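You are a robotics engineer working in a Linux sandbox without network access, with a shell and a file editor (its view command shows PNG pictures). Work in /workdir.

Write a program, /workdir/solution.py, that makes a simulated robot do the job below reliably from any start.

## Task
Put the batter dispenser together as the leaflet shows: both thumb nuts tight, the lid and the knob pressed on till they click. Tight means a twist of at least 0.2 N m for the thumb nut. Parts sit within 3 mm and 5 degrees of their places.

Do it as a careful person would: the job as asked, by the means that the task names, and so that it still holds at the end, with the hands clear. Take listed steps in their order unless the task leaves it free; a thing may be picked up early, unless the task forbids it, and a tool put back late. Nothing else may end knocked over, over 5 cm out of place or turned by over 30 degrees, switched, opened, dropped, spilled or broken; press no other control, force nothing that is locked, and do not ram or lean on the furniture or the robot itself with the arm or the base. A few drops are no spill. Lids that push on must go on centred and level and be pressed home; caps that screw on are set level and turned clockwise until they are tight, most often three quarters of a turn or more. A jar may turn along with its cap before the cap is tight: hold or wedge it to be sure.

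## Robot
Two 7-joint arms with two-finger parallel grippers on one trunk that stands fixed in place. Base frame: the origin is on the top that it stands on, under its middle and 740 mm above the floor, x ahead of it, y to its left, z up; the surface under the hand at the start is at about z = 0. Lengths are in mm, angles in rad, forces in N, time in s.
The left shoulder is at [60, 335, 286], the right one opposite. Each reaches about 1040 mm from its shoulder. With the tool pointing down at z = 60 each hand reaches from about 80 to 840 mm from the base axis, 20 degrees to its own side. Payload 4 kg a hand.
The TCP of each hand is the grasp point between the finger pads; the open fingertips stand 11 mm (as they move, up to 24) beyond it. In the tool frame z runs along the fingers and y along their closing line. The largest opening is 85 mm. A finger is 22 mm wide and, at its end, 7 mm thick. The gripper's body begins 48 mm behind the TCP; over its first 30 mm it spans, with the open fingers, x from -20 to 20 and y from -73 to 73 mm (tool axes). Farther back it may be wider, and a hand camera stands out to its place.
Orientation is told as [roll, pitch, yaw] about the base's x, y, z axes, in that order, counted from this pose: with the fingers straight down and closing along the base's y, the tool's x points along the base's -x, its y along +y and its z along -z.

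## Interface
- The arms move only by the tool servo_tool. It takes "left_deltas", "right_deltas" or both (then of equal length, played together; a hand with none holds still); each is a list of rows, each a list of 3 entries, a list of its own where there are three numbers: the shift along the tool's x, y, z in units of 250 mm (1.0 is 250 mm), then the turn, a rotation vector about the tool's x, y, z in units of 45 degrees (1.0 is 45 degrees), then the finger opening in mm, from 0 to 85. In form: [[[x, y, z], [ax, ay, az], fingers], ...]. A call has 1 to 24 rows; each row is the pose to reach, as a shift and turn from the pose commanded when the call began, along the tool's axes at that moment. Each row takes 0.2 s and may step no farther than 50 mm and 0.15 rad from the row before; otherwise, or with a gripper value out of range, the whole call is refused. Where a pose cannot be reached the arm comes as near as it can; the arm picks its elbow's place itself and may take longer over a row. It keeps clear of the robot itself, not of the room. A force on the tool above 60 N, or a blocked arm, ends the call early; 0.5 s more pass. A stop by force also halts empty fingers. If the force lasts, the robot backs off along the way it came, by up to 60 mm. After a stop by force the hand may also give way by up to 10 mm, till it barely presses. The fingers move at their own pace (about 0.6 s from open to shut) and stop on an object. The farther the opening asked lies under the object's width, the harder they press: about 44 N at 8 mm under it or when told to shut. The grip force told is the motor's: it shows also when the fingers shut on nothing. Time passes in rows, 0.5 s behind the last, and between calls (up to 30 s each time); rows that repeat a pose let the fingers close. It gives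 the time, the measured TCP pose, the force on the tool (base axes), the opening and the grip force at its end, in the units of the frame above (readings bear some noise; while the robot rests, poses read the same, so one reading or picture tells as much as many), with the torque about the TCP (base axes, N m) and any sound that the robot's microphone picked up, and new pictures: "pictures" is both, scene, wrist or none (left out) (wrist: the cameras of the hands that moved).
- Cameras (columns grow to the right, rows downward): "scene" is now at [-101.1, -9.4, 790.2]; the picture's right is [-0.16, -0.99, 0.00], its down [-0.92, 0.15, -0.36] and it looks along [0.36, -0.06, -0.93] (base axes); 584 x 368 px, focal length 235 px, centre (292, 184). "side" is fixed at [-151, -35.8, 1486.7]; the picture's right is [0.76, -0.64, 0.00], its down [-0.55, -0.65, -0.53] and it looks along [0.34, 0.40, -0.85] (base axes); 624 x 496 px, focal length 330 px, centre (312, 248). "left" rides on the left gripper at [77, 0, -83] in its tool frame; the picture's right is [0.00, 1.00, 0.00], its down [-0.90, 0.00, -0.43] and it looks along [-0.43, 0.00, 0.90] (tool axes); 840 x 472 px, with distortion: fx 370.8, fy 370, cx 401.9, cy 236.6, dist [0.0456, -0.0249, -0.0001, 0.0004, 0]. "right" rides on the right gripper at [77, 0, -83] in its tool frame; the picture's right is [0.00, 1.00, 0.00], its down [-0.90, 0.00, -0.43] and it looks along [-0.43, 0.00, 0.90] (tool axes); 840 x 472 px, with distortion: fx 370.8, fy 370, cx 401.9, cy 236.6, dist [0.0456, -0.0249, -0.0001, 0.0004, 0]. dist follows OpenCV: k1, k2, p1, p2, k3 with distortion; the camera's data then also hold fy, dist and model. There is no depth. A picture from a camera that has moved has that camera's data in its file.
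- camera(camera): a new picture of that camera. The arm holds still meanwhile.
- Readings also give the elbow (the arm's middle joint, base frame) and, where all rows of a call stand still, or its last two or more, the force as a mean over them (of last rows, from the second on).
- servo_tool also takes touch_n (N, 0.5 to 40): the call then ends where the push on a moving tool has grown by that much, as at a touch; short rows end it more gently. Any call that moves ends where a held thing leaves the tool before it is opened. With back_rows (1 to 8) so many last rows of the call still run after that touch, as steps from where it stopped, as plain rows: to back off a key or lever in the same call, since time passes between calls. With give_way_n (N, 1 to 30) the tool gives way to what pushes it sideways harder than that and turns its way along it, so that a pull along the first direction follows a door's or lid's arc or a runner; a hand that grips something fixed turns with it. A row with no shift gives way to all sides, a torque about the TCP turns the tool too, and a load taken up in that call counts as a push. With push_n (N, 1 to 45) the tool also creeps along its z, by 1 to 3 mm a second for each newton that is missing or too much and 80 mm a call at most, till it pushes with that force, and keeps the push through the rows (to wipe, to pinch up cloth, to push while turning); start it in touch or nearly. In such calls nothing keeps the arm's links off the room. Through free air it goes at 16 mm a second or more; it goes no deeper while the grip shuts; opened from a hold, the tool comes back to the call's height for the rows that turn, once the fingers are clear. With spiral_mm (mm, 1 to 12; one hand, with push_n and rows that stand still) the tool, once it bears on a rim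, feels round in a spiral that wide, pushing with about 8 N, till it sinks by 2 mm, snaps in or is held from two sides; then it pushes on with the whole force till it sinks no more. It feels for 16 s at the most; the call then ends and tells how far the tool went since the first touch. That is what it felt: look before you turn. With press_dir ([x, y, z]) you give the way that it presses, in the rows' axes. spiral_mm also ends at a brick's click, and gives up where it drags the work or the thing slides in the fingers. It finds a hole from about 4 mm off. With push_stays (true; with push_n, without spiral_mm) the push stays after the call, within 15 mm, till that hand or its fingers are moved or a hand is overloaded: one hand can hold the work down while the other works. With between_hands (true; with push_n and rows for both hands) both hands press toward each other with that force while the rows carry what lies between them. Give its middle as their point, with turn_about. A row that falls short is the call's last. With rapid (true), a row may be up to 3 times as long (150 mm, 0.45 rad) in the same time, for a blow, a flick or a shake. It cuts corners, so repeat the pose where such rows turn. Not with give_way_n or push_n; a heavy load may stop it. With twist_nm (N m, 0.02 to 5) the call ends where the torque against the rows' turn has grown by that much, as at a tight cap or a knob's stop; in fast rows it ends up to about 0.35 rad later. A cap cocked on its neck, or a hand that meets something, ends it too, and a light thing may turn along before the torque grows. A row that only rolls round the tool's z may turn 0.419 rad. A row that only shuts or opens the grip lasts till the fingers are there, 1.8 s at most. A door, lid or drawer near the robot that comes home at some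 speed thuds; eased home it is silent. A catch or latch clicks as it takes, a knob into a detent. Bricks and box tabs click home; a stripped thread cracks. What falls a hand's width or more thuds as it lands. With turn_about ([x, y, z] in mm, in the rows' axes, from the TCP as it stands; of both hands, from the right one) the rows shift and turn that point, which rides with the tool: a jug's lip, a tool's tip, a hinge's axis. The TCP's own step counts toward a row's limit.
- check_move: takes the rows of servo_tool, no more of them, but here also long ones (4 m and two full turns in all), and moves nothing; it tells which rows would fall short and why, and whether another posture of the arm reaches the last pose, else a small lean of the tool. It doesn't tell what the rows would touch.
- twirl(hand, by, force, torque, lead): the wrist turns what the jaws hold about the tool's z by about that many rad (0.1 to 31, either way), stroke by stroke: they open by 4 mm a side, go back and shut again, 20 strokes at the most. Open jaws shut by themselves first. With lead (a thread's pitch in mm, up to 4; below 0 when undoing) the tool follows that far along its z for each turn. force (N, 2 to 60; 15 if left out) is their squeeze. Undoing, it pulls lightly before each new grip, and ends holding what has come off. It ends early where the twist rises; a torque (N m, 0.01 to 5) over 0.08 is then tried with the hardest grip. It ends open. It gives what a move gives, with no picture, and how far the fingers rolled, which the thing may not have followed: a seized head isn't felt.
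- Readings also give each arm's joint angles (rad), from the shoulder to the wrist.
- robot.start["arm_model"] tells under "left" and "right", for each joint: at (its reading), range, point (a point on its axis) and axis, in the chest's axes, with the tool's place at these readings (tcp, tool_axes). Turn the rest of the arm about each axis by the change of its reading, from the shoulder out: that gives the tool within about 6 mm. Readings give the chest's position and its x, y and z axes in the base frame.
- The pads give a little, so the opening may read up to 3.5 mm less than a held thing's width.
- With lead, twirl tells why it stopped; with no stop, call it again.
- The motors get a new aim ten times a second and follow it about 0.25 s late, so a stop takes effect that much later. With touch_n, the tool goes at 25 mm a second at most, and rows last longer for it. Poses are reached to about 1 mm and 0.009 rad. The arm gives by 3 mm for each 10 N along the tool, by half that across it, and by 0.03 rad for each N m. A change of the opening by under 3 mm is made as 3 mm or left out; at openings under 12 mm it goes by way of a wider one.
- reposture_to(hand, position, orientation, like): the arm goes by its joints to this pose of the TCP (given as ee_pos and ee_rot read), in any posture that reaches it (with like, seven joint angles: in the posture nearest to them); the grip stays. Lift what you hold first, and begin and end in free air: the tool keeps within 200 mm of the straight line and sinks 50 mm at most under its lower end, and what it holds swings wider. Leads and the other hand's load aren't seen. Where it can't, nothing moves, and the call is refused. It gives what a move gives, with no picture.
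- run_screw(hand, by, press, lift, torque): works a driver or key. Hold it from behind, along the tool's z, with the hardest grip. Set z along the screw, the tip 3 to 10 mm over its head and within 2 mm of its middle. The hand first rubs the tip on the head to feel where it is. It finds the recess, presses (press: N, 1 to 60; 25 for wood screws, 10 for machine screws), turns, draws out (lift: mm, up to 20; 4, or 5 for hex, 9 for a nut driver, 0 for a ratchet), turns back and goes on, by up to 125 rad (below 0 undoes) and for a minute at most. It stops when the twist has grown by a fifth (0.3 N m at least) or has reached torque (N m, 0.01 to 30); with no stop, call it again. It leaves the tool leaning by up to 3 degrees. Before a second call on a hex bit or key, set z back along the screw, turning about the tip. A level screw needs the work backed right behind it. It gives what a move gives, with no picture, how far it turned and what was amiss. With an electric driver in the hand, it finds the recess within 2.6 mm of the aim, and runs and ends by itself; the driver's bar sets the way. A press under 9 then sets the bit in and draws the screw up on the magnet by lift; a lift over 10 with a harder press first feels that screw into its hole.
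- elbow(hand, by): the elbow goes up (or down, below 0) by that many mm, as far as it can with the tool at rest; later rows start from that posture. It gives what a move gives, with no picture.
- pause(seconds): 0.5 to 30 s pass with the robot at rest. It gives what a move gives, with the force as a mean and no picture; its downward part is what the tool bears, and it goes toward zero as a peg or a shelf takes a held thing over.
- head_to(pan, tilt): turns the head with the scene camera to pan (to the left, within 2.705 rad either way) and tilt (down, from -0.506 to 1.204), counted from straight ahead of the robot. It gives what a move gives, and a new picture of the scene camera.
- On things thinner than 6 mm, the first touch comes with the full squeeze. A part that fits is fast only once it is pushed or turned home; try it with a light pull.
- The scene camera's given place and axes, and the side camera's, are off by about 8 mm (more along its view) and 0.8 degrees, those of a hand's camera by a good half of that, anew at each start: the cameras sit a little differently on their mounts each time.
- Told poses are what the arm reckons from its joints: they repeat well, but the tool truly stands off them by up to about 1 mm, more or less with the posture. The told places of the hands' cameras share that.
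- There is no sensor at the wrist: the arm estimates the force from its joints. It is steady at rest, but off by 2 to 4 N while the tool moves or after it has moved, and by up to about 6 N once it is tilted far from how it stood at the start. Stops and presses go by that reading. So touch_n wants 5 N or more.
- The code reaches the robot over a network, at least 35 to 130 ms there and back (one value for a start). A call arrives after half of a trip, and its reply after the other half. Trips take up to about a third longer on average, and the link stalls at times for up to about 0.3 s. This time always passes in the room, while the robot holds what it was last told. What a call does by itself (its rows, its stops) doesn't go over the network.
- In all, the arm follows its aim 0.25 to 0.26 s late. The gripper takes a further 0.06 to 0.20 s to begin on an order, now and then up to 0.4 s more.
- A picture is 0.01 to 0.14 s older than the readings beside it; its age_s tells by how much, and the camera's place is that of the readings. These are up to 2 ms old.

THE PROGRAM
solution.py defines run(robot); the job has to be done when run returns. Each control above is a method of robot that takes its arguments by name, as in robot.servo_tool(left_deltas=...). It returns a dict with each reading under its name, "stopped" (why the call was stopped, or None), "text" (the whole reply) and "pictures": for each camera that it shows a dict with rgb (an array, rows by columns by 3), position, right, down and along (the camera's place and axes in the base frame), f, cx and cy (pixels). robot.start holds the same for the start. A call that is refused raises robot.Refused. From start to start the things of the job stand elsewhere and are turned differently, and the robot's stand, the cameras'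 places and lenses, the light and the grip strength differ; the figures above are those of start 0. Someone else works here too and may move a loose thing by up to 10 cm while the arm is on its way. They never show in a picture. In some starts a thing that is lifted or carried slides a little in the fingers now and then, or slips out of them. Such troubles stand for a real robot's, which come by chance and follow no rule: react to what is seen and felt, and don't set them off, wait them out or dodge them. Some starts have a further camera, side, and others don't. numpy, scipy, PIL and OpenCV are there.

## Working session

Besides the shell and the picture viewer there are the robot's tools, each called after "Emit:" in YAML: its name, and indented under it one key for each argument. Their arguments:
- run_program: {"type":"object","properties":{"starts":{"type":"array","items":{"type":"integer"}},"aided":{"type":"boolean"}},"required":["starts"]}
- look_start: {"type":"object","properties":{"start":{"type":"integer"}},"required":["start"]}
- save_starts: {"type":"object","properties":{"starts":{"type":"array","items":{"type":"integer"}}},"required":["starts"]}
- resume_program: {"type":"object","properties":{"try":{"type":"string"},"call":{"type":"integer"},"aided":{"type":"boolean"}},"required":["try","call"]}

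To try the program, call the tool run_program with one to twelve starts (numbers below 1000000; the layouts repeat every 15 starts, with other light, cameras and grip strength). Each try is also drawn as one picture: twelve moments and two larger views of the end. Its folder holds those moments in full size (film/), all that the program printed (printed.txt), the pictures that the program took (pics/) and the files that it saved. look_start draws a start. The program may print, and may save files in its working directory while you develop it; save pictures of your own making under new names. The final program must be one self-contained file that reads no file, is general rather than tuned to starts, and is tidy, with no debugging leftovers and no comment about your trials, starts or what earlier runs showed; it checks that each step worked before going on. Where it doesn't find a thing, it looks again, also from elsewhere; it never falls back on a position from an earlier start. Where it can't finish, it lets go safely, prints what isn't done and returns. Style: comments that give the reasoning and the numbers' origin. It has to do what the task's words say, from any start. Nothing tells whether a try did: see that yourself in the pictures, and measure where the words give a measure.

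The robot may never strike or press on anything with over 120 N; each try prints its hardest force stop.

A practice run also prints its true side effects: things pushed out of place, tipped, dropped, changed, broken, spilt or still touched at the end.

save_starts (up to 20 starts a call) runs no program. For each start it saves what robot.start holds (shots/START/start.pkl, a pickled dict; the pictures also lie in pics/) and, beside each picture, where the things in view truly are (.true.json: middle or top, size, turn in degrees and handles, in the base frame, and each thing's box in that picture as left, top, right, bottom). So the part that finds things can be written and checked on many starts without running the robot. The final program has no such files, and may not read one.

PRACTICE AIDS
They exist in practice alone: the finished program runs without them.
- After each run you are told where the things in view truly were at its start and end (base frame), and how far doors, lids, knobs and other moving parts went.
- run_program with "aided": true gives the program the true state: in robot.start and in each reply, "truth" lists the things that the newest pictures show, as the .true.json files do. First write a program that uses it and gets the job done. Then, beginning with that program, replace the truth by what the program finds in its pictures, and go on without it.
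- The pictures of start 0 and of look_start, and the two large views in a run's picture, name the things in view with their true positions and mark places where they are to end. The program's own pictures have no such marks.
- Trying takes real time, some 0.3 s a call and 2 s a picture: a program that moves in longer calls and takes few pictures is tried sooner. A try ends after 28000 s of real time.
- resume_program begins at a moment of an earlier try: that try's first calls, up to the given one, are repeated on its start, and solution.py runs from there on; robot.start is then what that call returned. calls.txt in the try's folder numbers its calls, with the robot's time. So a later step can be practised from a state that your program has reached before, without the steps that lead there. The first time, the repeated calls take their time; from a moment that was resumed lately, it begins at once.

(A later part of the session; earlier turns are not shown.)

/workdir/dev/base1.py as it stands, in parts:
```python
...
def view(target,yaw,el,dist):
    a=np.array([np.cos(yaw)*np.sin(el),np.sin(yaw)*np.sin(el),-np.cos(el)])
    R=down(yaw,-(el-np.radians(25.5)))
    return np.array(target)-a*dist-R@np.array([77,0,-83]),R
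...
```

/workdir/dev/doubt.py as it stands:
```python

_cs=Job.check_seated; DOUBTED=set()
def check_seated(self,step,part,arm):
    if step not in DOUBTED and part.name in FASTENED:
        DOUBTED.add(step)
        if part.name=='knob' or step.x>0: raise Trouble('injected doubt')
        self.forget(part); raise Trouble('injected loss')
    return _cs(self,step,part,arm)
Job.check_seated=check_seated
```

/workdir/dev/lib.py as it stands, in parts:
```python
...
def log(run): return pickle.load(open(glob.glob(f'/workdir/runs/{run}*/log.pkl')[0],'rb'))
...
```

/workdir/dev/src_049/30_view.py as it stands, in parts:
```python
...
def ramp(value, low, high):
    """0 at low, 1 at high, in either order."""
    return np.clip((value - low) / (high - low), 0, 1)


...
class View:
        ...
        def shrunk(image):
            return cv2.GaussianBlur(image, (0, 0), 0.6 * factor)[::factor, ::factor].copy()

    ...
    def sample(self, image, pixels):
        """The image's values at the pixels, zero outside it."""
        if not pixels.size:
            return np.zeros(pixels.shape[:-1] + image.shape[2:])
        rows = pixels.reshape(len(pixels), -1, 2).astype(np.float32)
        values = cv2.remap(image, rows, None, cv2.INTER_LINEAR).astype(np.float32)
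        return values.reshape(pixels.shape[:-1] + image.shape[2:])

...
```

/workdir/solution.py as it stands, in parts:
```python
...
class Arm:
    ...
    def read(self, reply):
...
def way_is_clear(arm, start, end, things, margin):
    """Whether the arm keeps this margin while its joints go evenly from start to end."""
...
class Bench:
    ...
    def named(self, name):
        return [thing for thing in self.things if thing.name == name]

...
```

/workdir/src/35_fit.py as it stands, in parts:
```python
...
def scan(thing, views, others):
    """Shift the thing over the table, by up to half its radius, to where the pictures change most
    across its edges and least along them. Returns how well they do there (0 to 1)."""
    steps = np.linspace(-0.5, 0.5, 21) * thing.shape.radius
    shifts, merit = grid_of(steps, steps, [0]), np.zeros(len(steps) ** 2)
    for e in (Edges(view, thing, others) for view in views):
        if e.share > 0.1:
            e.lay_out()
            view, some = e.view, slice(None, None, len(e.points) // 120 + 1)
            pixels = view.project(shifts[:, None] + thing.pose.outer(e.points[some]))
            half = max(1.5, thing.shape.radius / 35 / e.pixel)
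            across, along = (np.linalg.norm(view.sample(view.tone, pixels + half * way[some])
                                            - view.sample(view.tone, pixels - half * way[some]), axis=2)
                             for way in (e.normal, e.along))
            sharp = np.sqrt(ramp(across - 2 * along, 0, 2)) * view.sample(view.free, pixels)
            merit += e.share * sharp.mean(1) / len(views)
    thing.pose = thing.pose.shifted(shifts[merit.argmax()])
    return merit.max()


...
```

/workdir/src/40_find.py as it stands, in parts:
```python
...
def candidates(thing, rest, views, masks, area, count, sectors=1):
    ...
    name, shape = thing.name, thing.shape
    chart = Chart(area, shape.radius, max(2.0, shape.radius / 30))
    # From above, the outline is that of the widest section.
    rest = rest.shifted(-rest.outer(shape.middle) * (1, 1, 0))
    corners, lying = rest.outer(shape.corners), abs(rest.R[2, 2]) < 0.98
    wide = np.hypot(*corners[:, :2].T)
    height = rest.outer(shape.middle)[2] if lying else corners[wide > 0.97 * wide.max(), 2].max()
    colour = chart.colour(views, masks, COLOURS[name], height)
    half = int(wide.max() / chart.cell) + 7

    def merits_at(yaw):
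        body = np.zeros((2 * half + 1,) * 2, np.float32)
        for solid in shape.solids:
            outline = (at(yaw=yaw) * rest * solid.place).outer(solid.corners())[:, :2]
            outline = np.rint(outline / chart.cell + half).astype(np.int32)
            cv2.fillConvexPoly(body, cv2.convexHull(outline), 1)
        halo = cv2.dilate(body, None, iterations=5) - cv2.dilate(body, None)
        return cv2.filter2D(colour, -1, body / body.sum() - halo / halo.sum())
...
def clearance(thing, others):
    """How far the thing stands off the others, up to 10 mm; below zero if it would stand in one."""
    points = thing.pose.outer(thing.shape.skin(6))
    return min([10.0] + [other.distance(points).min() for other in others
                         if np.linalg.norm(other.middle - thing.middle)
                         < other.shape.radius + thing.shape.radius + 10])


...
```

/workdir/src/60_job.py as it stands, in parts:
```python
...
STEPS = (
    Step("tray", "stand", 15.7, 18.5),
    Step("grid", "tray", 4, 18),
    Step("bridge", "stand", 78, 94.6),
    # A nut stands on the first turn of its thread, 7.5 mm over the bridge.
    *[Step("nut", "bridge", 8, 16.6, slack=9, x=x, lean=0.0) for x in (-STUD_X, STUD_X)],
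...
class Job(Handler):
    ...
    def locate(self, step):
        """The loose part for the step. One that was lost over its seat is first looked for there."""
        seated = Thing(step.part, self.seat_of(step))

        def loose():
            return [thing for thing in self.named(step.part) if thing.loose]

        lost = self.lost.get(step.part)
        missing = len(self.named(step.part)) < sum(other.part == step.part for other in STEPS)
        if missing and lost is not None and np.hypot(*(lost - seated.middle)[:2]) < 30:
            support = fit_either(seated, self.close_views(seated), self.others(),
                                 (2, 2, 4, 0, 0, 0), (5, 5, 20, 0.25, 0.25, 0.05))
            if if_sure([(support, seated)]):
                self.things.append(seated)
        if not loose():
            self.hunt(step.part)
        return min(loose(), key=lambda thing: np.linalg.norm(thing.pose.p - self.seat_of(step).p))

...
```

```bash
cd /workdir; python - <<'E'
def sub(f,old,new):
    s=open(f).read(); assert s.count(old)==1,(f,old); open(f,'w').write(s.replace(old,new))
J='src/60_job.py'
sub(J,'''        lost = self.lost.get(step.part)
        missing = len(self.named(step.part)) < sum(other.part == step.part for other in STEPS)
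        if missing and lost is not None and np.hypot(*(lost - seated.middle)[:2]) < 30:
''','''        def over_seat(point):
            return np.hypot(*(point - seated.middle)[:2]) < 30

        known = self.named(step.part)
        missing = len(known) < sum(other.part == step.part for other in STEPS)
        if (missing and step.part in self.lost and over_seat(self.lost[step.part])
                and not any(over_seat(thing.middle) for thing in known)):
''')
E
sed -n '/def locate/,/def fetch/p' src/60_job.py; python dev/resume.py 053_start148 166; cat dev/doubt.py >> solution.py; echo 'SKIP=("nozzle","ring","hopper","strainer","rod","spring","lid","knob")' >> solution.py
```

```text
    def locate(self, step):
        """The loose part for the step. One that was lost over its seat is first looked for there."""
        seated = Thing(step.part, self.seat_of(step))

        def loose():
            return [thing for thing in self.named(step.part) if thing.loose]

        def over_seat(point):
            return np.hypot(*(point - seated.middle)[:2]) < 30

        known = self.named(step.part)
        missing = len(known) < sum(other.part == step.part for other in STEPS)
        if (missing and step.part in self.lost and over_seat(self.lost[step.part])
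                and not any(over_seat(thing.middle) for thing in known)):
            support = fit_either(seated, self.close_views(seated), self.others(),
                                 (2, 2, 4, 0, 0, 0), (5, 5, 20, 0.25, 0.25, 0.05))
            if if_sure([(support, seated)]):
                self.things.append(seated)
        if not loose():
            self.hunt(step.part)
        return min(loose(), key=lambda thing: np.linalg.norm(thing.pose.p - self.seat_of(step).p))

    def fetch(self, step):
```

Emit:
resume_program:
  try: "053_start148"
  call: 166
  aided: true

```text
start 148: the program ran to its end; ended at 921 s after 135 calls; force stops 0; side effects: none; picture: runs/057_start148/film.png
truly, at the start (base frame, mm): dispenser stand middle [408.0, 198.0, 48.0], turned 130.0 degrees; drip tray middle [567.0, 260.0, 9.0], turned 46.0 degrees; drip grid middle [709.0, 383.0, 14.0], turned -141.0 degrees; bridge plate middle [521.0, 396.0, 18.0], turned 56.0 degrees; nozzle middle [401.0, 31.0, 30.0], turned 155.0 degrees; seal ring middle [675.0, 264.0, 4.0], turned 148.0 degrees; hopper middle [168.0, 213.0, 50.0], turned 48.0 degrees; strainer middle [193.0, -133.0, 14.0], turned 120.0 degrees; valve rod middle [365.0, -50.0, 72.0], turned 18.0 degrees; spring middle [295.0, 81.0, 16.0], turned 11.0 degrees; thumb nut middle [614.0, 188.0, 9.0], turned 93.0 degrees; thumb nut middle [623.0, 66.0, 9.0], turned 87.0 degrees; hopper lid middle [137.0, 28.0, 17.0], turned 54.0 degrees; lift knob middle [840.0, 372.0, 14.0], turned -14.0 degrees; leaflet middle [317.0, 467.0, 133.0], turned 38.0 degrees; drying block middle [323.0, -64.0, 15.0], turned 18.0 degrees
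truly, at the end (base frame, mm): dispenser stand middle [408.0, 197.0, 48.0], turned 130.0 degrees; drip tray middle [408.0, 196.0, 25.0], turned -50.0 degrees; drip grid middle [409.0, 196.0, 34.0], turned 131.0 degrees; bridge plate middle [409.0, 197.0, 82.0], turned -50.0 degrees; nozzle middle [401.0, 31.0, 30.0], turned 155.0 degrees; seal ring middle [675.0, 264.0, 4.0], turned 148.0 degrees; hopper middle [168.0, 213.0, 50.0], turned 48.0 degrees; strainer middle [193.0, -133.0, 14.0], turned 120.0 degrees; valve rod middle [365.0, -50.0, 72.0], turned 18.0 degrees; spring middle [295.0, 81.0, 16.0], turned 11.0 degrees; thumb nut middle [355.0, 260.0, 95.0], turned 74.0 degrees; thumb nut middle [462.0, 135.0, 95.0], turned 72.0 degrees; hopper lid middle [137.0, 28.0, 17.0], turned 54.0 degrees; lift knob middle [840.0, 372.0, 14.0], turned -14.0 degrees; leaflet middle [317.0, 467.0, 133.0], turned 38.0 degrees
nut: injected loss; trying again
nut: injected doubt; trying again
ALL DONE
real 311 cpu 30 MB 237
```

```bash
cd /workdir; cat dev/build.sh; sh dev/build.sh; head -30 solution.py; wc -l solution.py; awk 'length>101' solution.py | wc -l; grep -n "open(\|pickle\|truth\|diag\|TODO\|start[0-9]\|layout\|trial\|run 0" solution.py; python - <<'E'
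import ast,re
s=open('/workdir/solution.py').read(); t=ast.parse(s)
names=[n.name for n in ast.walk(t) if isinstance(n,(ast.FunctionDef,ast.ClassDef))]+[x.id for n in t.body if isinstance(n,ast.Assign) for tg in n.targets for x in ast.walk(tg) if isinstance(x,ast.Name)]
print([n for n in set(names) if len(re.findall(r'\b'+n+r'\b',s))<2])
E
```

```text
cd /workdir; cat src/*.py "$@" > solution.py; python -c "import ast;ast.parse(open('solution.py').read())"
from contextlib import suppress
from copy import copy
from functools import lru_cache
from itertools import product
from typing import NamedTuple

import cv2
import numpy as np
from scipy.spatial.transform import Rotation

UP = np.array([0.0, 0.0, 1.0])


# ---------------------------------------------------------------- poses

def wrap(angle, period=2 * np.pi):
    """The angle brought into half a period either side of zero."""
    return (angle + period / 2) % period - period / 2


def turn(rotvec):
    return Rotation.from_rotvec(rotvec).as_matrix()


def rotvec_of(matrix):
    return Rotation.from_matrix(matrix).as_rotvec()


def about_y(angle):
    c, s = np.cos(angle), np.sin(angle)
2189 solution.py
7
362:FINGERS_DOWN = np.diag([-1.0, 1.0, -1.0])
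838:        normal, pull = np.diag(prior ** -2.0), np.zeros(size)
['__mul__']
```

```bash
cd /workdir; awk 'length>100 {print FILENAME": "FNR": "$0}' src/*.py; head -3 dev/good_049.py; ls -la src
```

```text
src/30_view.py: 116:             tone = np.dstack([20 * np.log(self.tone[..., 2] / self.tone[..., 0]), self.tone.mean(2)])
src/35_fit.py: 170:                                             - view.sample(view.tone, pixels - half * way[some]), axis=2)
src/40_find.py: 83:     return chart.corner + chart.cell * cv2.boxPoints(cv2.minAreaRect(cells[:, ::-1].astype(np.int32)))
src/40_find.py: 142:             cv2.circle(best, (int(column), int(row)), int(max(15, wide.max() / 2) / chart.cell), 0, -1)
src/40_find.py: 189:             alone = np.interp(clearance(thing, beside), (-6, -2, 8), (0, 0.8, 1)) / (2 if floor else 1)
src/50_bench.py: 118:         for arm, _, tool, _ in sorted(chosen, key=lambda c: (c[0] is not self.busy, c[0].side, -c[1])):
src/50_bench.py: 182:         The arm's own errors hardly change over such small moves, so all disagreement is the mount's.
src/55_hands.py: 96:         """Measure how the part sits in the fingers. One that slides sinks and swivels on the pads."""
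src/55_hands.py: 176:         """Stops that take the load close over the table to a spot nearer the stand; None if none."""
src/55_hands.py: 190:                     and way_is_clear(arm, *stops, things, 18) and way_is_clear(arm, *stops, own, tight)):
src/55_hands.py: 239:         """Views of the thing from close by, by the arm and from the side that can best get there."""
src/55_hands.py: 283:         """Look for the rod in its block or the bridge on its rest, which may have been moved too."""
src/60_job.py: 73:         # Fastening may shift the base by a few mm, but the stud or rod keeps the part centred on it.
src/60_job.py: 120:         """The loose part for the step. One that was lost over its seat is first looked for there."""
src/60_job.py: 256:         """Push down the ring, which tends to wedge askew, with fingers that just pass the spigot."""
src/60_job.py: 319:         """Look for the stand with all that is built on it, and see that the last part still sits."""
from contextlib import suppress
from copy import copy
from functools import lru_cache
total 132
drwxr-xr-x 2 agent agent  4096 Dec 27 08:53 .
drwxr-xr-x 8 agent agent  4096 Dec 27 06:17 ..
-rw-r--r-- 1 agent agent  3111 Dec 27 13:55 00_head.py
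-rw-r--r-- 1 agent agent  6631 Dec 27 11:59 10_solids.py
-rw-r--r-- 1 agent agent  3733 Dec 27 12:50 15_shapes.py
-rw-r--r-- 1 agent agent  7831 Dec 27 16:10 20_arm.py
-rw-r--r-- 1 agent agent  7299 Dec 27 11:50 30_view.py
-rw-r--r-- 1 agent agent 10581 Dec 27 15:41 35_fit.py
-rw-r--r-- 1 agent agent 12240 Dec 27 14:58 40_find.py
-rw-r--r-- 1 agent agent 10667 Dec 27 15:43 45_plan.py
-rw-r--r-- 1 agent agent 10056 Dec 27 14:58 50_bench.py
-rw-r--r-- 1 agent agent 16398 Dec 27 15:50 55_hands.py
-rw-r--r-- 1 agent agent 17470 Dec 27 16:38 60_job.py
-rw-r--r-- 1 agent agent   413 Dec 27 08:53 70_run.py
```

```bash
cd /workdir; python - <<'E'
def sub(f,old,new):
    f='src/'+f; s=open(f).read(); assert s.count(old)==1,(f,old); open(f,'w').write(s.replace(old,new))
sub('00_head.py','from contextlib import suppress','''"""Put the batter dispenser together, one picture of the leaflet after the other.

The hand cameras survey the table, and every thing is found by fitting its shape to the edges in
the pictures. For each part a hand and a grip are chosen that have room both where it lies and
where it goes. It is looked at before the fingers close, again in the fingers and again over its
seat, and is then lowered by touch. Depth, twist or click, and a last look tell that it sits.
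Whatever has slipped or been moved is searched for anew, and the step begins again.

Lengths are in mm, angles in rad and forces in N; places are in the base frame unless said.
"""
from contextlib import suppress''')
sub('30_view.py','''            tone = np.dstack([20 * np.log(self.tone[..., 2] / self.tone[..., 0]), self.tone.mean(2)])
            twin.tone = shrunk(tone)
''','''            blueness = 20 * np.log(self.tone[..., 2] / self.tone[..., 0])
            twin.tone = shrunk(np.dstack([blueness, self.tone.mean(2)]))
''')
sub('35_fit.py','''            across, along = (np.linalg.norm(view.sample(view.tone, pixels + half * way[some])
                                            - view.sample(view.tone, pixels - half * way[some]), axis=2)
                             for way in (e.normal, e.along))
''','''            across, along = (np.linalg.norm(view.sample(view.tone, pixels + step)
                                            - view.sample(view.tone, pixels - step), axis=2)
                             for step in (half * e.normal[some], half * e.along[some]))
''')
sub('40_find.py','''    return chart.corner + chart.cell * cv2.boxPoints(cv2.minAreaRect(cells[:, ::-1].astype(np.int32)))
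''','''    rectangle = cv2.minAreaRect(cells[:, ::-1].astype(np.int32))
    return chart.corner + chart.cell * cv2.boxPoints(rectangle)
''')
sub('40_find.py','''            cv2.circle(best, (int(column), int(row)), int(max(15, wide.max() / 2) / chart.cell), 0, -1)
''','''            cv2.circle(best, (int(column), int(row)), spacing, 0, -1)
''')
sub('40_find.py','''    half = int(wide.max() / chart.cell) + 7
''','''    half, spacing = int(wide.max() / chart.cell) + 7, int(max(15, wide.max() / 2) / chart.cell)
''')
sub('40_find.py','''            alone = np.interp(clearance(thing, beside), (-6, -2, 8), (0, 0.8, 1)) / (2 if floor else 1)
            found.append((support * ramp(merit, 0, 0.3) * alone, thing))
''','''            support *= np.interp(clearance(thing, beside), (-6, -2, 8), (0, 0.8, 1))
            found.append((support * ramp(merit, 0, 0.3) / (2 if floor else 1), thing))
''')
sub('50_bench.py','''        for arm, _, tool, _ in sorted(chosen, key=lambda c: (c[0] is not self.busy, c[0].side, -c[1])):
''','''        chosen.sort(key=lambda option: (option[0] is not self.busy, option[0].side, -option[1]))
        for arm, _, tool, _ in chosen:
''')
sub('50_bench.py',"The arm's own errors hardly change over such small moves, so all disagreement is the mount's.","The arm's own errors hardly change over such small moves, so any misfit is the mount's.")
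sub('55_hands.py','Measure how the part sits in the fingers. One that slides sinks and swivels on the pads.','Measure how the part sits in the fingers. A sliding one sinks and swivels on the pads.')
sub('55_hands.py','Stops that take the load close over the table to a spot nearer the stand; None if none.','Stops that take the load low over the table to a spot nearer the stand; None if none.')
sub('55_hands.py','''                    and way_is_clear(arm, *stops, things, 18) and way_is_clear(arm, *stops, own, tight)):
''','''                    and way_is_clear(arm, *stops, things, 18)
                    and way_is_clear(arm, *stops, own, tight)):
''')
sub('55_hands.py','Views of the thing from close by, by the arm and from the side that can best get there.','Close views of the thing, by the arm and from the side that can best get there.')
sub('55_hands.py','Look for the rod in its block or the bridge on its rest, which may have been moved too.','Look for the rod in its block or the bridge on its rest, which may have moved too.')
sub('60_job.py','Fastening may shift the base by a few mm, but the stud or rod keeps the part centred on it.','Fastening may shift the base by a few mm; the stud or rod keeps the part centred on it.')
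sub('60_job.py','The loose part for the step. One that was lost over its seat is first looked for there.','The loose part for the step. One that got lost over its seat is first sought there.')
sub('60_job.py','Push down the ring, which tends to wedge askew, with fingers that just pass the spigot.','Push down the ring, which may wedge askew, with fingers that just pass the spigot.')
sub('60_job.py','Look for the stand with all that is built on it, and see that the last part still sits.','Look for the stand with all that is built on it, and note where they are now.')
E
sh dev/build.sh; awk 'length>100' solution.py | wc -l; cp -r src dev/src_058; cp solution.py dev/cand_058.py; (OMP_NUM_THREADS=1 python /tmp/j.py 0 2>&1 | head -3); grep -n "leaflet" src/*.py | wc -l
```

```text
0
030_start3    2s A 0.85   3  -6   -0.4 , 0.57   0   3  179.4 | 0.71/0.45 thru 0.032/0.034   4  -6   -0.5
031_start12   2s A 0.87   5  -5    1.6 , 0.56 -117  -3    0.3 | 0.76/0.52 thru 0.030/0.050   3  -5    0.8
032_start101  3s A 0.90   1  -6   -0.9 , 0.60 -119  -1   -3.2 | 0.74/0.55 thru 0.035/0.045   0  -6   -1.2
18
```

Emit:
run_program:
  starts: [157,158,159,160,161,162,163,164]

```text
start 157: the program ran to its end; ended at 1336 s after 557 calls; force stops 0; side effects: none; picture: runs/058_start157/film.png
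truly, at the start (base frame, mm): dispenser stand middle [459.0, 143.0, 48.0], turned 119.0 degrees; drip tray middle [559.0, 257.0, 9.0], turned -48.0 degrees; drip grid middle [723.0, 418.0, 14.0], turned -140.0 degrees; bridge plate middle [545.0, 460.0, 18.0], turned 44.0 degrees; nozzle middle [243.0, -132.0, 30.0], turned 143.0 degrees; seal ring middle [659.0, 165.0, 4.0], turned 45.0 degrees; hopper middle [236.0, 52.0, 50.0], turned 79.0 degrees; strainer middle [158.0, -250.0, 14.0], turned 171.0 degrees; valve rod middle [414.0, -36.0, 72.0], turned 30.0 degrees; spring middle [169.0, -93.0, 16.0], turned 88.0 degrees; thumb nut middle [329.0, 252.0, 9.0], turned 38.0 degrees; thumb nut middle [716.0, 239.0, 9.0], turned -81.0 degrees; hopper lid middle [143.0, 161.0, 17.0], turned 164.0 degrees; lift knob middle [850.0, 358.0, 14.0], turned -5.0 degrees; leaflet middle [349.0, 525.0, 133.0], turned 39.0 degrees; drying block middle [375.0, -59.0, 15.0], turned 30.0 degrees
truly, at the end (base frame, mm): dispenser stand middle [459.0, 143.0, 48.0], turned 119.0 degrees; drip tray middle [460.0, 142.0, 25.0], turned -61.0 degrees; drip grid middle [460.0, 143.0, 34.0], turned 119.0 degrees; bridge plate middle [460.0, 142.0, 82.0], turned -61.0 degrees; nozzle middle [458.0, 143.0, 90.0], turned -174.0 degrees; seal ring middle [458.0, 144.0, 100.0], turned 11.0 degrees; hopper middle [457.0, 143.0, 154.0], turned 108.0 degrees; strainer middle [458.0, 143.0, 168.0], turned 157.0 degrees; valve rod middle [458.0, 143.0, 178.0], turned 43.0 degrees; spring middle [457.0, 143.0, 203.0], turned 132.0 degrees; thumb nut middle [498.0, 71.0, 95.0], turned -60.0 degrees; thumb nut middle [420.0, 215.0, 95.0], turned -102.0 degrees; hopper lid middle [457.0,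 143.0, 213.0], turned 110.0 degrees; lift knob middle [459.0, 142.0, 252.0], turned -23.0 degrees; leaflet middle [349.0, 525.0, 133.0], turned 39.0 degrees
tray: the tray has just been moved; trying again
tray: the tray isn't where it was; trying again
The dispenser is put together.

start 158: the program ran to its end; ended at 1337 s after 560 calls; force stops 0; side effects: none; picture: runs/058_start158/film.png
truly, at the start (base frame, mm): dispenser stand middle [386.0, 203.0, 48.0], turned 55.0 degrees; drip tray middle [588.0, 269.0, 9.0], turned -29.0 degrees; drip grid middle [717.0, 467.0, 14.0], turned -131.0 degrees; bridge plate middle [519.0, 496.0, 18.0], turned 70.0 degrees; nozzle middle [93.0, 215.0, 30.0], turned -87.0 degrees; seal ring middle [524.0, 157.0, 4.0], turned -12.0 degrees; hopper middle [206.0, 298.0, 50.0], turned -45.0 degrees; strainer middle [85.0, -98.0, 14.0], turned 89.0 degrees; valve rod middle [334.0, -35.0, 72.0], turned 43.0 degrees; spring middle [228.0, 92.0, 16.0], turned 148.0 degrees; thumb nut middle [562.0, 374.0, 9.0], turned -62.0 degrees; thumb nut middle [304.0, 53.0, 9.0], turned 55.0 degrees; hopper lid middle [158.0, 33.0, 17.0], turned 143.0 degrees; lift knob middle [736.0, 329.0, 14.0], turned 180.0 degrees; leaflet middle [335.0, 591.0, 133.0], turned 50.0 degrees; drying block middle [302.0, -65.0, 15.0], turned 43.0 degrees
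truly, at the end (base frame, mm): dispenser stand middle [386.0, 203.0, 48.0], turned 55.0 degrees; drip tray middle [386.0, 203.0, 25.0], turned 55.0 degrees; drip grid middle [386.0, 202.0, 34.0], turned -125.0 degrees; bridge plate middle [387.0, 203.0, 82.0], turned 55.0 degrees; nozzle middle [386.0, 204.0, 90.0], turned -46.0 degrees; seal ring middle [386.0, 204.0, 100.0], turned -24.0 degrees; hopper middle [386.0, 204.0, 154.0], turned -53.0 degrees; strainer middle [386.0, 204.0, 168.0], turned -167.0 degrees; valve rod middle [386.0, 204.0, 178.0], turned 71.0 degrees; spring middle [386.0, 204.0, 203.0], turned -65.0 degrees; thumb nut middle [340.0, 136.0, 95.0], turned -121.0 degrees; thumb nut middle [433.0, 271.0, 95.0], turned -178.0 degrees; hopper lid middle [386.0, 204.0, 213.0], turned -179.0 degrees; lift knob middle [386.0, 204.0, 252.0], turned 130.0 degrees; leaflet middle [335.0, 591.0, 133.0], turned 50.0 degrees
nut: the nut has swivelled in the fingers; trying again
The dispenser is put together.

start 159: the program ran to its end; ended at 1215 s after 512 calls; force stops 0; side effects: none; picture: runs/058_start159/film.png
truly, at the start (base frame, mm): dispenser stand middle [382.0, 182.0, 48.0], turned 45.0 degrees; drip tray middle [593.0, 206.0, 9.0], turned 37.0 degrees; drip grid middle [832.0, 360.0, 14.0], turned 24.0 degrees; bridge plate middle [525.0, 403.0, 18.0], turned 31.0 degrees; nozzle middle [260.0, 4.0, 30.0], turned 143.0 degrees; seal ring middle [707.0, 242.0, 4.0], turned 13.0 degrees; hopper middle [191.0, 98.0, 50.0], turned -71.0 degrees; strainer middle [55.0, -176.0, 14.0], turned -162.0 degrees; valve rod middle [386.0, -36.0, 72.0], turned 32.0 degrees; spring middle [498.0, 32.0, 16.0],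 turned 25.0 degrees; thumb nut middle [512.0, 86.0, 9.0], turned 25.0 degrees; thumb nut middle [485.0, -27.0, 9.0], turned -61.0 degrees; hopper lid middle [139.0, -46.0, 17.0], turned -43.0 degrees; lift knob middle [751.0, 503.0, 14.0], turned -65.0 degrees; drying block middle [348.0, -60.0, 15.0], turned 32.0 degrees; leaflet middle [389.0, 570.0, 133.0], turned 52.0 degrees
truly, at the end (base frame, mm): dispenser stand middle [382.0, 182.0, 48.0], turned 45.0 degrees; drip tray middle [382.0, 181.0, 25.0], turned 45.0 degrees; drip grid middle [383.0, 182.0, 34.0], turned 45.0 degrees; bridge plate middle [382.0, 183.0, 82.0], turned 45.0 degrees; nozzle middle [381.0, 183.0, 90.0], turned 173.0 degrees; seal ring middle [382.0, 183.0, 100.0], turned 10.0 degrees; hopper middle [381.0, 184.0, 154.0], turned -25.0 degrees; strainer middle [381.0, 184.0, 168.0], turned 146.0 degrees; valve rod middle [381.0, 184.0, 178.0], turned 46.0 degrees; thumb nut middle [439.0, 240.0, 95.0], turned 51.0 degrees; thumb nut middle [324.0, 123.0, 95.0], turned -84.0 degrees; hopper lid middle [381.0, 184.0, 213.0], turned -16.0 degrees; lift knob middle [381.0, 184.0, 252.0], turned -108.0 degrees; leaflet middle [389.0, 570.0, 133.0], turned 52.0 degrees
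The dispenser is put together.

start 160: the program ran to its end; ended at 1680 s after 703 calls; force stops 0; side effects: none; picture: runs/058_start160/film.png
truly, at the start (base frame, mm): dispenser stand middle [375.0, -231.0, 48.0], turned 88.0 degrees; drip tray middle [536.0, -187.0, 9.0], turned 138.0 degrees; drip grid middle [476.0, -31.0, 14.0], turned -80.0 degrees; bridge plate middle [332.0, 56.0, 18.0], turned 81.0 degrees; nozzle middle [491.0, -374.0, 30.0], turned 72.0 degrees; seal ring middle [547.0, 150.0, 4.0], turned -142.0 degrees; hopper middle [315.0, -461.0, 50.0], turned 108.0 degrees; strainer middle [457.0, -540.0, 14.0], turned 80.0 degrees; valve rod middle [577.0, -388.0, 72.0], turned 95.0 degrees; spring middle [468.0, -680.0, 16.0], turned -86.0 degrees; thumb nut middle [616.0, -29.0, 9.0], turned -106.0 degrees; thumb nut middle [446.0, 92.0, 9.0], turned -157.0 degrees; hopper lid middle [246.0, -594.0, 17.0], turned 15.0 degrees; lift knob middle [389.0, -81.0, 14.0], turned 85.0 degrees; drying block middle [581.0, -433.0, 15.0], turned 95.0 degrees; wooden rest middle [332.0, 56.0, 7.0], turned 81.0 degrees
truly, at the end (base frame, mm): dispenser stand middle [375.0, -230.0, 48.0], turned 88.0 degrees; drip tray middle [375.0, -230.0, 25.0], turned -92.0 degrees; drip grid middle [376.0, -230.0, 34.0], turned -92.0 degrees; bridge plate middle [375.0, -230.0, 82.0], turned 88.0 degrees; nozzle middle [375.0, -229.0, 90.0], turned 39.0 degrees; seal ring middle [375.0, -229.0, 100.0], turned -151.0 degrees; hopper middle [375.0, -229.0, 154.0], turned 156.0 degrees; strainer middle [376.0, -229.0, 168.0], turned 123.0 degrees; valve rod middle [398.0, -241.0, 201.0], turned 179.0 degrees; spring middle [468.0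, -680.0, 16.0], turned -86.0 degrees; thumb nut middle [372.0, -312.0, 95.0], turned -176.0 degrees; thumb nut middle [378.0, -148.0, 95.0], turned 166.0 degrees; hopper lid middle [246.0, -594.0, 17.0], turned 15.0 degrees; lift knob middle [389.0, -81.0, 14.0], turned 85.0 degrees
rod: it left the fingers; trying again
rod: the rod doesn't go in; trying again
rod: the rod isn't where it was; trying again
rod: no grip reaches the rod; trying again
rod: no grip reaches the rod; trying again
rod: no grip reaches the rod; trying again
rod: no grip reaches the rod; trying again
Stopped, because no grip reaches the rod. Not built in: rod, spring, lid, knob.

start 161: the program ran to its end; ended at 1226 s after 515 calls; force stops 0; side effects: none; picture: runs/058_start161/film.png
truly, at the start (base frame, mm): dispenser stand middle [389.0, 177.0, 48.0], turned 45.0 degrees; drip tray middle [549.0, 304.0, 9.0], turned 55.0 degrees; drip grid middle [701.0, 405.0, 14.0], turned -11.0 degrees; bridge plate middle [528.0, 430.0, 18.0], turned 57.0 degrees; nozzle middle [486.0, 89.0, 30.0], turned 86.0 degrees; seal ring middle [758.0, 322.0, 4.0], turned 43.0 degrees; hopper middle [163.0, 76.0, 50.0], turned -148.0 degrees; strainer middle [43.0, -125.0, 14.0], turned -51.0 degrees; valve rod middle [256.0, 17.0, 72.0], turned 80.0 degrees; spring middle [110.0, -215.0, 16.0], turned 121.0 degrees; thumb nut middle [427.0, 343.0, 9.0], turned 48.0 degrees; thumb nut middle [627.0, 267.0, 9.0], turned 153.0 degrees; hopper lid middle [219.0, 290.0, 17.0], turned 159.0 degrees; lift knob middle [669.0, 179.0, 14.0], turned 6.0 degrees; drying block middle [248.0, -27.0, 15.0], turned 80.0 degrees; leaflet middle [403.0, 552.0, 133.0], turned 49.0 degrees
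truly, at the end (base frame, mm): dispenser stand middle [389.0, 177.0, 48.0], turned 45.0 degrees; drip tray middle [388.0, 177.0, 25.0], turned 45.0 degrees; drip grid middle [389.0, 177.0, 34.0], turned 45.0 degrees; bridge plate middle [389.0, 177.0, 82.0], turned 45.0 degrees; nozzle middle [389.0, 177.0, 90.0], turned 85.0 degrees; seal ring middle [390.0, 178.0, 100.0], turned 29.0 degrees; hopper middle [389.0, 178.0, 154.0], turned -163.0 degrees; strainer middle [388.0, 178.0, 168.0], turned -52.0 degrees; valve rod middle [389.0, 178.0, 178.0], turned 103.0 degrees; spring middle [388.0, 178.0, 203.0], turned 89.0 degrees; thumb nut middle [447.0, 235.0, 95.0], turned -51.0 degrees; thumb nut middle [331.0, 119.0, 95.0], turned 91.0 degrees; hopper lid middle [389.0, 178.0, 213.0], turned -136.0 degrees; lift knob middle [389.0, 178.0, 252.0], turned 41.0 degrees; leaflet middle [403.0, 552.0, 133.0], turned 49.0 degrees
The dispenser is put together.

start 162: the program ran to its end; ended at 1219 s after 498 calls; force stops 0; side effects: none; picture: runs/058_start162/film.png
truly, at the start (base frame, mm): dispenser stand middle [433.0, 101.0, 48.0], turned -34.0 degrees; drip tray middle [257.0, 294.0, 9.0], turned 66.0 degrees; drip grid middle [596.0, 182.0, 14.0], turned -17.0 degrees; bridge plate middle [607.0, 410.0, 18.0], turned 36.0 degrees; nozzle middle [294.0, -197.0, 30.0], turned 70.0 degrees; seal ring middle [758.0, 323.0, 4.0], turned -87.0 degrees; hopper middle [215.0, 31.0, 50.0], turned 127.0 degrees; strainer middle [66.0, -115.0, 14.0], turned 171.0 degrees; valve rod middle [316.0, -55.0, 72.0], turned 47.0 degrees; spring middle [374.0, -128.0, 16.0], turned -28.0 degrees; thumb nut middle [320.0, 47.0, 9.0],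 turned 120.0 degrees; thumb nut middle [476.0, 293.0, 9.0], turned 124.0 degrees; hopper lid middle [147.0, 161.0, 17.0], turned 145.0 degrees; lift knob middle [630.0, 311.0, 14.0], turned -159.0 degrees; leaflet middle [425.0, 539.0, 133.0], turned 47.0 degrees; drying block middle [286.0, -88.0, 15.0], turned 47.0 degrees
truly, at the end (base frame, mm): dispenser stand middle [433.0, 100.0, 48.0], turned -34.0 degrees; drip tray middle [433.0, 100.0, 25.0], turned -34.0 degrees; drip grid middle [435.0, 100.0, 34.0], turned -33.0 degrees; bridge plate middle [433.0, 100.0, 82.0], turned -34.0 degrees; nozzle middle [432.0, 100.0, 90.0], turned 96.0 degrees; seal ring middle [433.0, 100.0, 100.0], turned -115.0 degrees; hopper middle [432.0, 100.0, 154.0], turned 168.0 degrees; strainer middle [432.0, 100.0, 168.0], turned -92.0 degrees; valve rod middle [432.0, 100.0, 178.0], turned 70.0 degrees; thumb nut middle [501.0, 55.0, 95.0], turned 96.0 degrees; thumb nut middle [364.0, 146.0, 95.0], turned 54.0 degrees; hopper lid middle [432.0, 100.0, 213.0], turned 168.0 degrees; lift knob middle [432.0, 100.0, 252.0], turned 90.0 degrees; leaflet middle [425.0, 539.0, 133.0], turned 47.0 degrees
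The dispenser is put together.

start 163: the program ran to its end; ended at 1292 s after 519 calls; force stops 0; side effects: none; picture: runs/058_start163/film.png
truly, at the start (base frame, mm): dispenser stand middle [408.0, 198.0, 48.0], turned 130.0 degrees; drip tray middle [567.0, 260.0, 9.0], turned 46.0 degrees; drip grid middle [709.0, 383.0, 14.0], turned -141.0 degrees; bridge plate middle [521.0, 396.0, 18.0], turned 56.0 degrees; nozzle middle [401.0, 31.0, 30.0], turned 155.0 degrees; seal ring middle [675.0, 264.0, 4.0], turned 148.0 degrees; hopper middle [168.0, 213.0, 50.0], turned 48.0 degrees; strainer middle [193.0, -133.0, 14.0], turned 120.0 degrees; valve rod middle [365.0, -50.0, 72.0], turned 18.0 degrees; spring middle [295.0, 81.0, 16.0], turned 11.0 degrees; thumb nut middle [614.0, 188.0, 9.0], turned 93.0 degrees; thumb nut middle [623.0, 66.0, 9.0], turned 87.0 degrees; hopper lid middle [137.0, 28.0, 17.0], turned 54.0 degrees; lift knob middle [840.0, 372.0, 14.0], turned -14.0 degrees; leaflet middle [317.0, 467.0, 133.0], turned 38.0 degrees; wooden rest middle [521.0, 396.0, 7.0], turned 56.0 degrees
truly, at the end (base frame, mm): dispenser stand middle [408.0, 197.0, 48.0], turned 131.0 degrees; drip tray middle [408.0, 197.0, 25.0], turned -49.0 degrees; drip grid middle [408.0, 198.0, 34.0], turned 131.0 degrees; bridge plate middle [408.0, 196.0, 82.0], turned -49.0 degrees; nozzle middle [408.0, 197.0, 90.0], turned -164.0 degrees; seal ring middle [408.0, 196.0, 100.0], turned 125.0 degrees; hopper middle [408.0, 197.0, 154.0], turned 28.0 degrees; strainer middle [408.0, 197.0, 168.0], turned -177.0 degrees; valve rod middle [408.0, 197.0, 178.0], turned 55.0 degrees; spring middle [407.0, 197.0, 203.0], turned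 36.0 degrees; thumb nut middle [461.0, 135.0, 95.0], turned 70.0 degrees; thumb nut middle [355.0, 259.0, 95.0], turned -76.0 degrees; hopper lid middle [408.0, 197.0, 213.0], turned 109.0 degrees; lift knob middle [408.0, 197.0, 252.0], turned -34.0 degrees; leaflet middle [317.0, 467.0, 133.0], turned 38.0 degrees
The dispenser is put together.

start 164: the program ran to its end; ended at 1279 s after 539 calls; force stops 0; side effects: none; picture: runs/058_start164/film.png
truly, at the start (base frame, mm): dispenser stand middle [389.0, 177.0, 48.0], turned 45.0 degrees; drip tray middle [576.0, 189.0, 9.0], turned 64.0 degrees; drip grid middle [676.0, 365.0, 14.0], turned 47.0 degrees; bridge plate middle [551.0, 398.0, 18.0], turned 38.0 degrees; nozzle middle [69.0, -101.0, 30.0], turned -20.0 degrees; seal ring middle [732.0, 235.0, 4.0], turned -111.0 degrees; hopper middle [165.0, 101.0, 50.0], turned -63.0 degrees; strainer middle [153.0, -173.0, 14.0], turned 157.0 degrees; valve rod middle [299.0, -16.0, 72.0], turned 51.0 degrees; thumb nut middle [297.0, 73.0, 9.0], turned 32.0 degrees; thumb nut middle [576.0, 65.0, 9.0], turned -55.0 degrees; hopper lid middle [446.0, 5.0, 17.0], turned -27.0 degrees; lift knob middle [794.0, 362.0, 14.0], turned 159.0 degrees; leaflet middle [389.0, 502.0, 133.0], turned 42.0 degrees; drying block middle [271.0, -51.0, 15.0], turned 51.0 degrees; wooden rest middle [551.0, 398.0, 7.0], turned 38.0 degrees
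truly, at the end (base frame, mm): dispenser stand middle [389.0, 177.0, 48.0], turned 45.0 degrees; drip tray middle [389.0, 177.0, 25.0], turned -135.0 degrees; drip grid middle [389.0, 176.0, 34.0], turned 45.0 degrees; bridge plate middle [390.0, 177.0, 82.0], turned 45.0 degrees; nozzle middle [390.0, 178.0, 90.0], turned 45.0 degrees; seal ring middle [391.0, 178.0, 100.0], turned -105.0 degrees; hopper middle [390.0, 178.0, 154.0], turned -67.0 degrees; strainer middle [390.0, 179.0, 168.0], turned -171.0 degrees; valve rod middle [390.0, 179.0, 178.0], turned 77.0 degrees; thumb nut middle [331.0, 119.0, 95.0], turned 92.0 degrees; thumb nut middle [447.0, 235.0, 95.0], turned -58.0 degrees; hopper lid middle [390.0, 178.0, 213.0], turned 61.0 degrees; lift knob middle [390.0, 179.0, 252.0], turned 131.0 degrees; leaflet middle [389.0, 502.0, 133.0], turned 42.0 degrees
grid: the grid has just been moved; trying again
grid: the grid isn't where it was; trying again
The dispenser is put together.
```

```bash
cd /workdir; cmp solution.py dev/cand_058.py && echo same; ls runs/058_start160 | head; ls runs/058_start160/pics | wc -l; ls runs/058_start160/pics | grep png | tail -90 | tr '\n' ' '; echo; sed -n '395,520p' runs/058_start160/calls.txt | cut -c1-170
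```

```text
same
calls.txt
film
film.png
pics
printed.txt
solution.py
346
353_right.png 354_right.png 357_right.png 366_right.png 367_right.png 369_right.png 371_right.png 372_right.png 386_right.png 387_right.png 391_right.png 400_right.png 401_right.png 405_right.png 406_right.png 407_right.png 418_right.png 421_right.png 424_right.png 425_right.png 430_right.png 431_right.png 432_right.png 444_right.png 445_right.png 448_right.png 457_right.png 464_right.png 471_right.png 478_right.png 485_right.png 492_right.png 499_right.png 506_right.png 513_right.png 521_right.png 528_right.png 535_right.png 545_right.png 553_right.png 556_right.png 560_right.png 561_right.png 563_right.png 564_right.png 565_right.png 578_right.png 582_right.png 587_right.png 595_right.png 603_right.png 612_right.png 613_right.png 618_right.png 619_right.png 627_left.png 629_left.png 634_left.png 635_left.png 644_right.png 645_right.png 648_right.png 649_right.png 652_right.png 653_right.png 663_left.png 664_left.png 665_left.png 669_left.png 670_left.png 674_left.png 683_right.png 686_right.png 687_right.png 690_right.png 700_left.png 704_left.png 705_left.png 711_left.png 721_right.png 725_right.png 726_right.png 736_left.png 741_left.png 745_left.png 746_left.png 747_left.png 748_left.png 749_left.png 750_left.png 
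395 1020.0 s servo_tool
396 1023.6 s servo_tool
397 1024.8 s reposture_to
398 1025.9 s reposture_to
399 1027.5 s reposture_to
400 1032.2 s reposture_to
401 1040.1 s reposture_to
402 1041.0 s servo_tool
403 1042.7 s servo_tool
404 1043.6 s servo_tool
405 1045.9 s servo_tool
406 1046.9 s servo_tool
407 1047.8 s servo_tool
408 1048.5 s servo_tool
409 1049.2 s servo_tool
410 1050.0 s servo_tool
411 1051.5 s servo_tool
412 1053.1 s servo_tool
413 1053.9 s servo_tool
414 1054.8 s servo_tool
415 1055.6 s servo_tool
416 1056.4 s servo_tool
417 1057.1 s servo_tool
418 1057.8 s servo_tool
419 1059.7 s servo_tool
420 1060.4 s servo_tool
421 1061.3 s servo_tool
422 1062.2 s servo_tool
423 1062.9 s servo_tool
424 1063.6 s servo_tool
425 1064.4 s servo_tool
426 1066.0 s servo_tool
427 1066.7 s servo_tool
428 1067.6 s servo_tool
429 1068.5 s servo_tool
430 1069.2 s servo_tool
431 1070.0 s servo_tool
432 1070.7 s servo_tool
433 1072.3 s servo_tool
434 1073.0 s servo_tool
435 1074.0 s servo_tool
436 1074.9 s servo_tool
437 1075.6 s servo_tool
438 1076.4 s servo_tool
439 1077.1 s servo_tool
440 1078.9 s servo_tool
441 1079.6 s servo_tool
442 1080.5 s servo_tool
443 1081.4 s servo_tool
444 1082.1 s servo_tool
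445 1082.8 s servo_tool
446 1083.6 s servo_tool
447 1085.2 s servo_tool
448 1086.0 s servo_tool
449 1086.9 s servo_tool
450 1087.8 s servo_tool
451 1088.5 s servo_tool
452 1089.2 s servo_tool
453 1090.0 s servo_tool
454 1091.8 s servo_tool
455 1092.6 s servo_tool
456 1093.5 s servo_tool
457 1094.4 s servo_tool
458 1095.1 s servo_tool
459 1095.8 s servo_tool
460 1096.6 s servo_tool
461 1098.2 s servo_tool
462 1099.0 s servo_tool
463 1099.9 s servo_tool
464 1100.7 s servo_tool
465 1101.5 s servo_tool
466 1102.2 s servo_tool
467 1102.9 s servo_tool
468 1104.3 s servo_tool
469 1105.1 s servo_tool
470 1106.0 s servo_tool
471 1106.8 s servo_tool
472 1107.6 s servo_tool
473 1108.3 s servo_tool
474 1109.1 s servo_tool
475 1110.6 s servo_tool
476 1111.3 s servo_tool
477 1112.3 s servo_tool
478 1113.1 s servo_tool
479 1113.8 s servo_tool
480 1114.7 s servo_tool
481 1115.5 s servo_tool
482 1116.9 s servo_tool
483 1117.7 s servo_tool
484 1118.6 s servo_tool
485 1119.4 s servo_tool
486 1120.2 s servo_tool
487 1120.9 s servo_tool
488 1121.7 s servo_tool
489 1123.5 s servo_tool
490 1124.2 s servo_tool
491 1125.1 s servo_tool
492 1126.0 s servo_tool
493 1126.7 s servo_tool
494 1127.5 s servo_tool
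495 1128.2 s servo_tool
496 1129.6 s servo_tool
497 1131.6 s servo_tool
498 1136.4 s reposture_to
499 1138.7 s reposture_to
500 1139.6 s reposture_to
501 1140.5 s servo_tool
502 1141.3 s servo_tool
503 1144.4 s servo_tool
504 1145.3 s servo_tool
505 1147.3 s servo_tool
506 1148.3 s reposture_to
507 1156.0 s reposture_to
508 1156.7 s reposture_to
509 1157.6 s servo_tool
510 1158.5 s reposture_to
511 1161.5 s reposture_to
512 1162.4 s servo_tool
513 1171.1 s reposture_to
514 1172.2 s reposture_to
515 1173.1 s servo_tool
516 1174.8 s servo_tool
517 1194.3 s servo_tool
518 1198.2 s servo_tool
519 1199.8 s servo_tool
520 1201.1 s servo_tool
```

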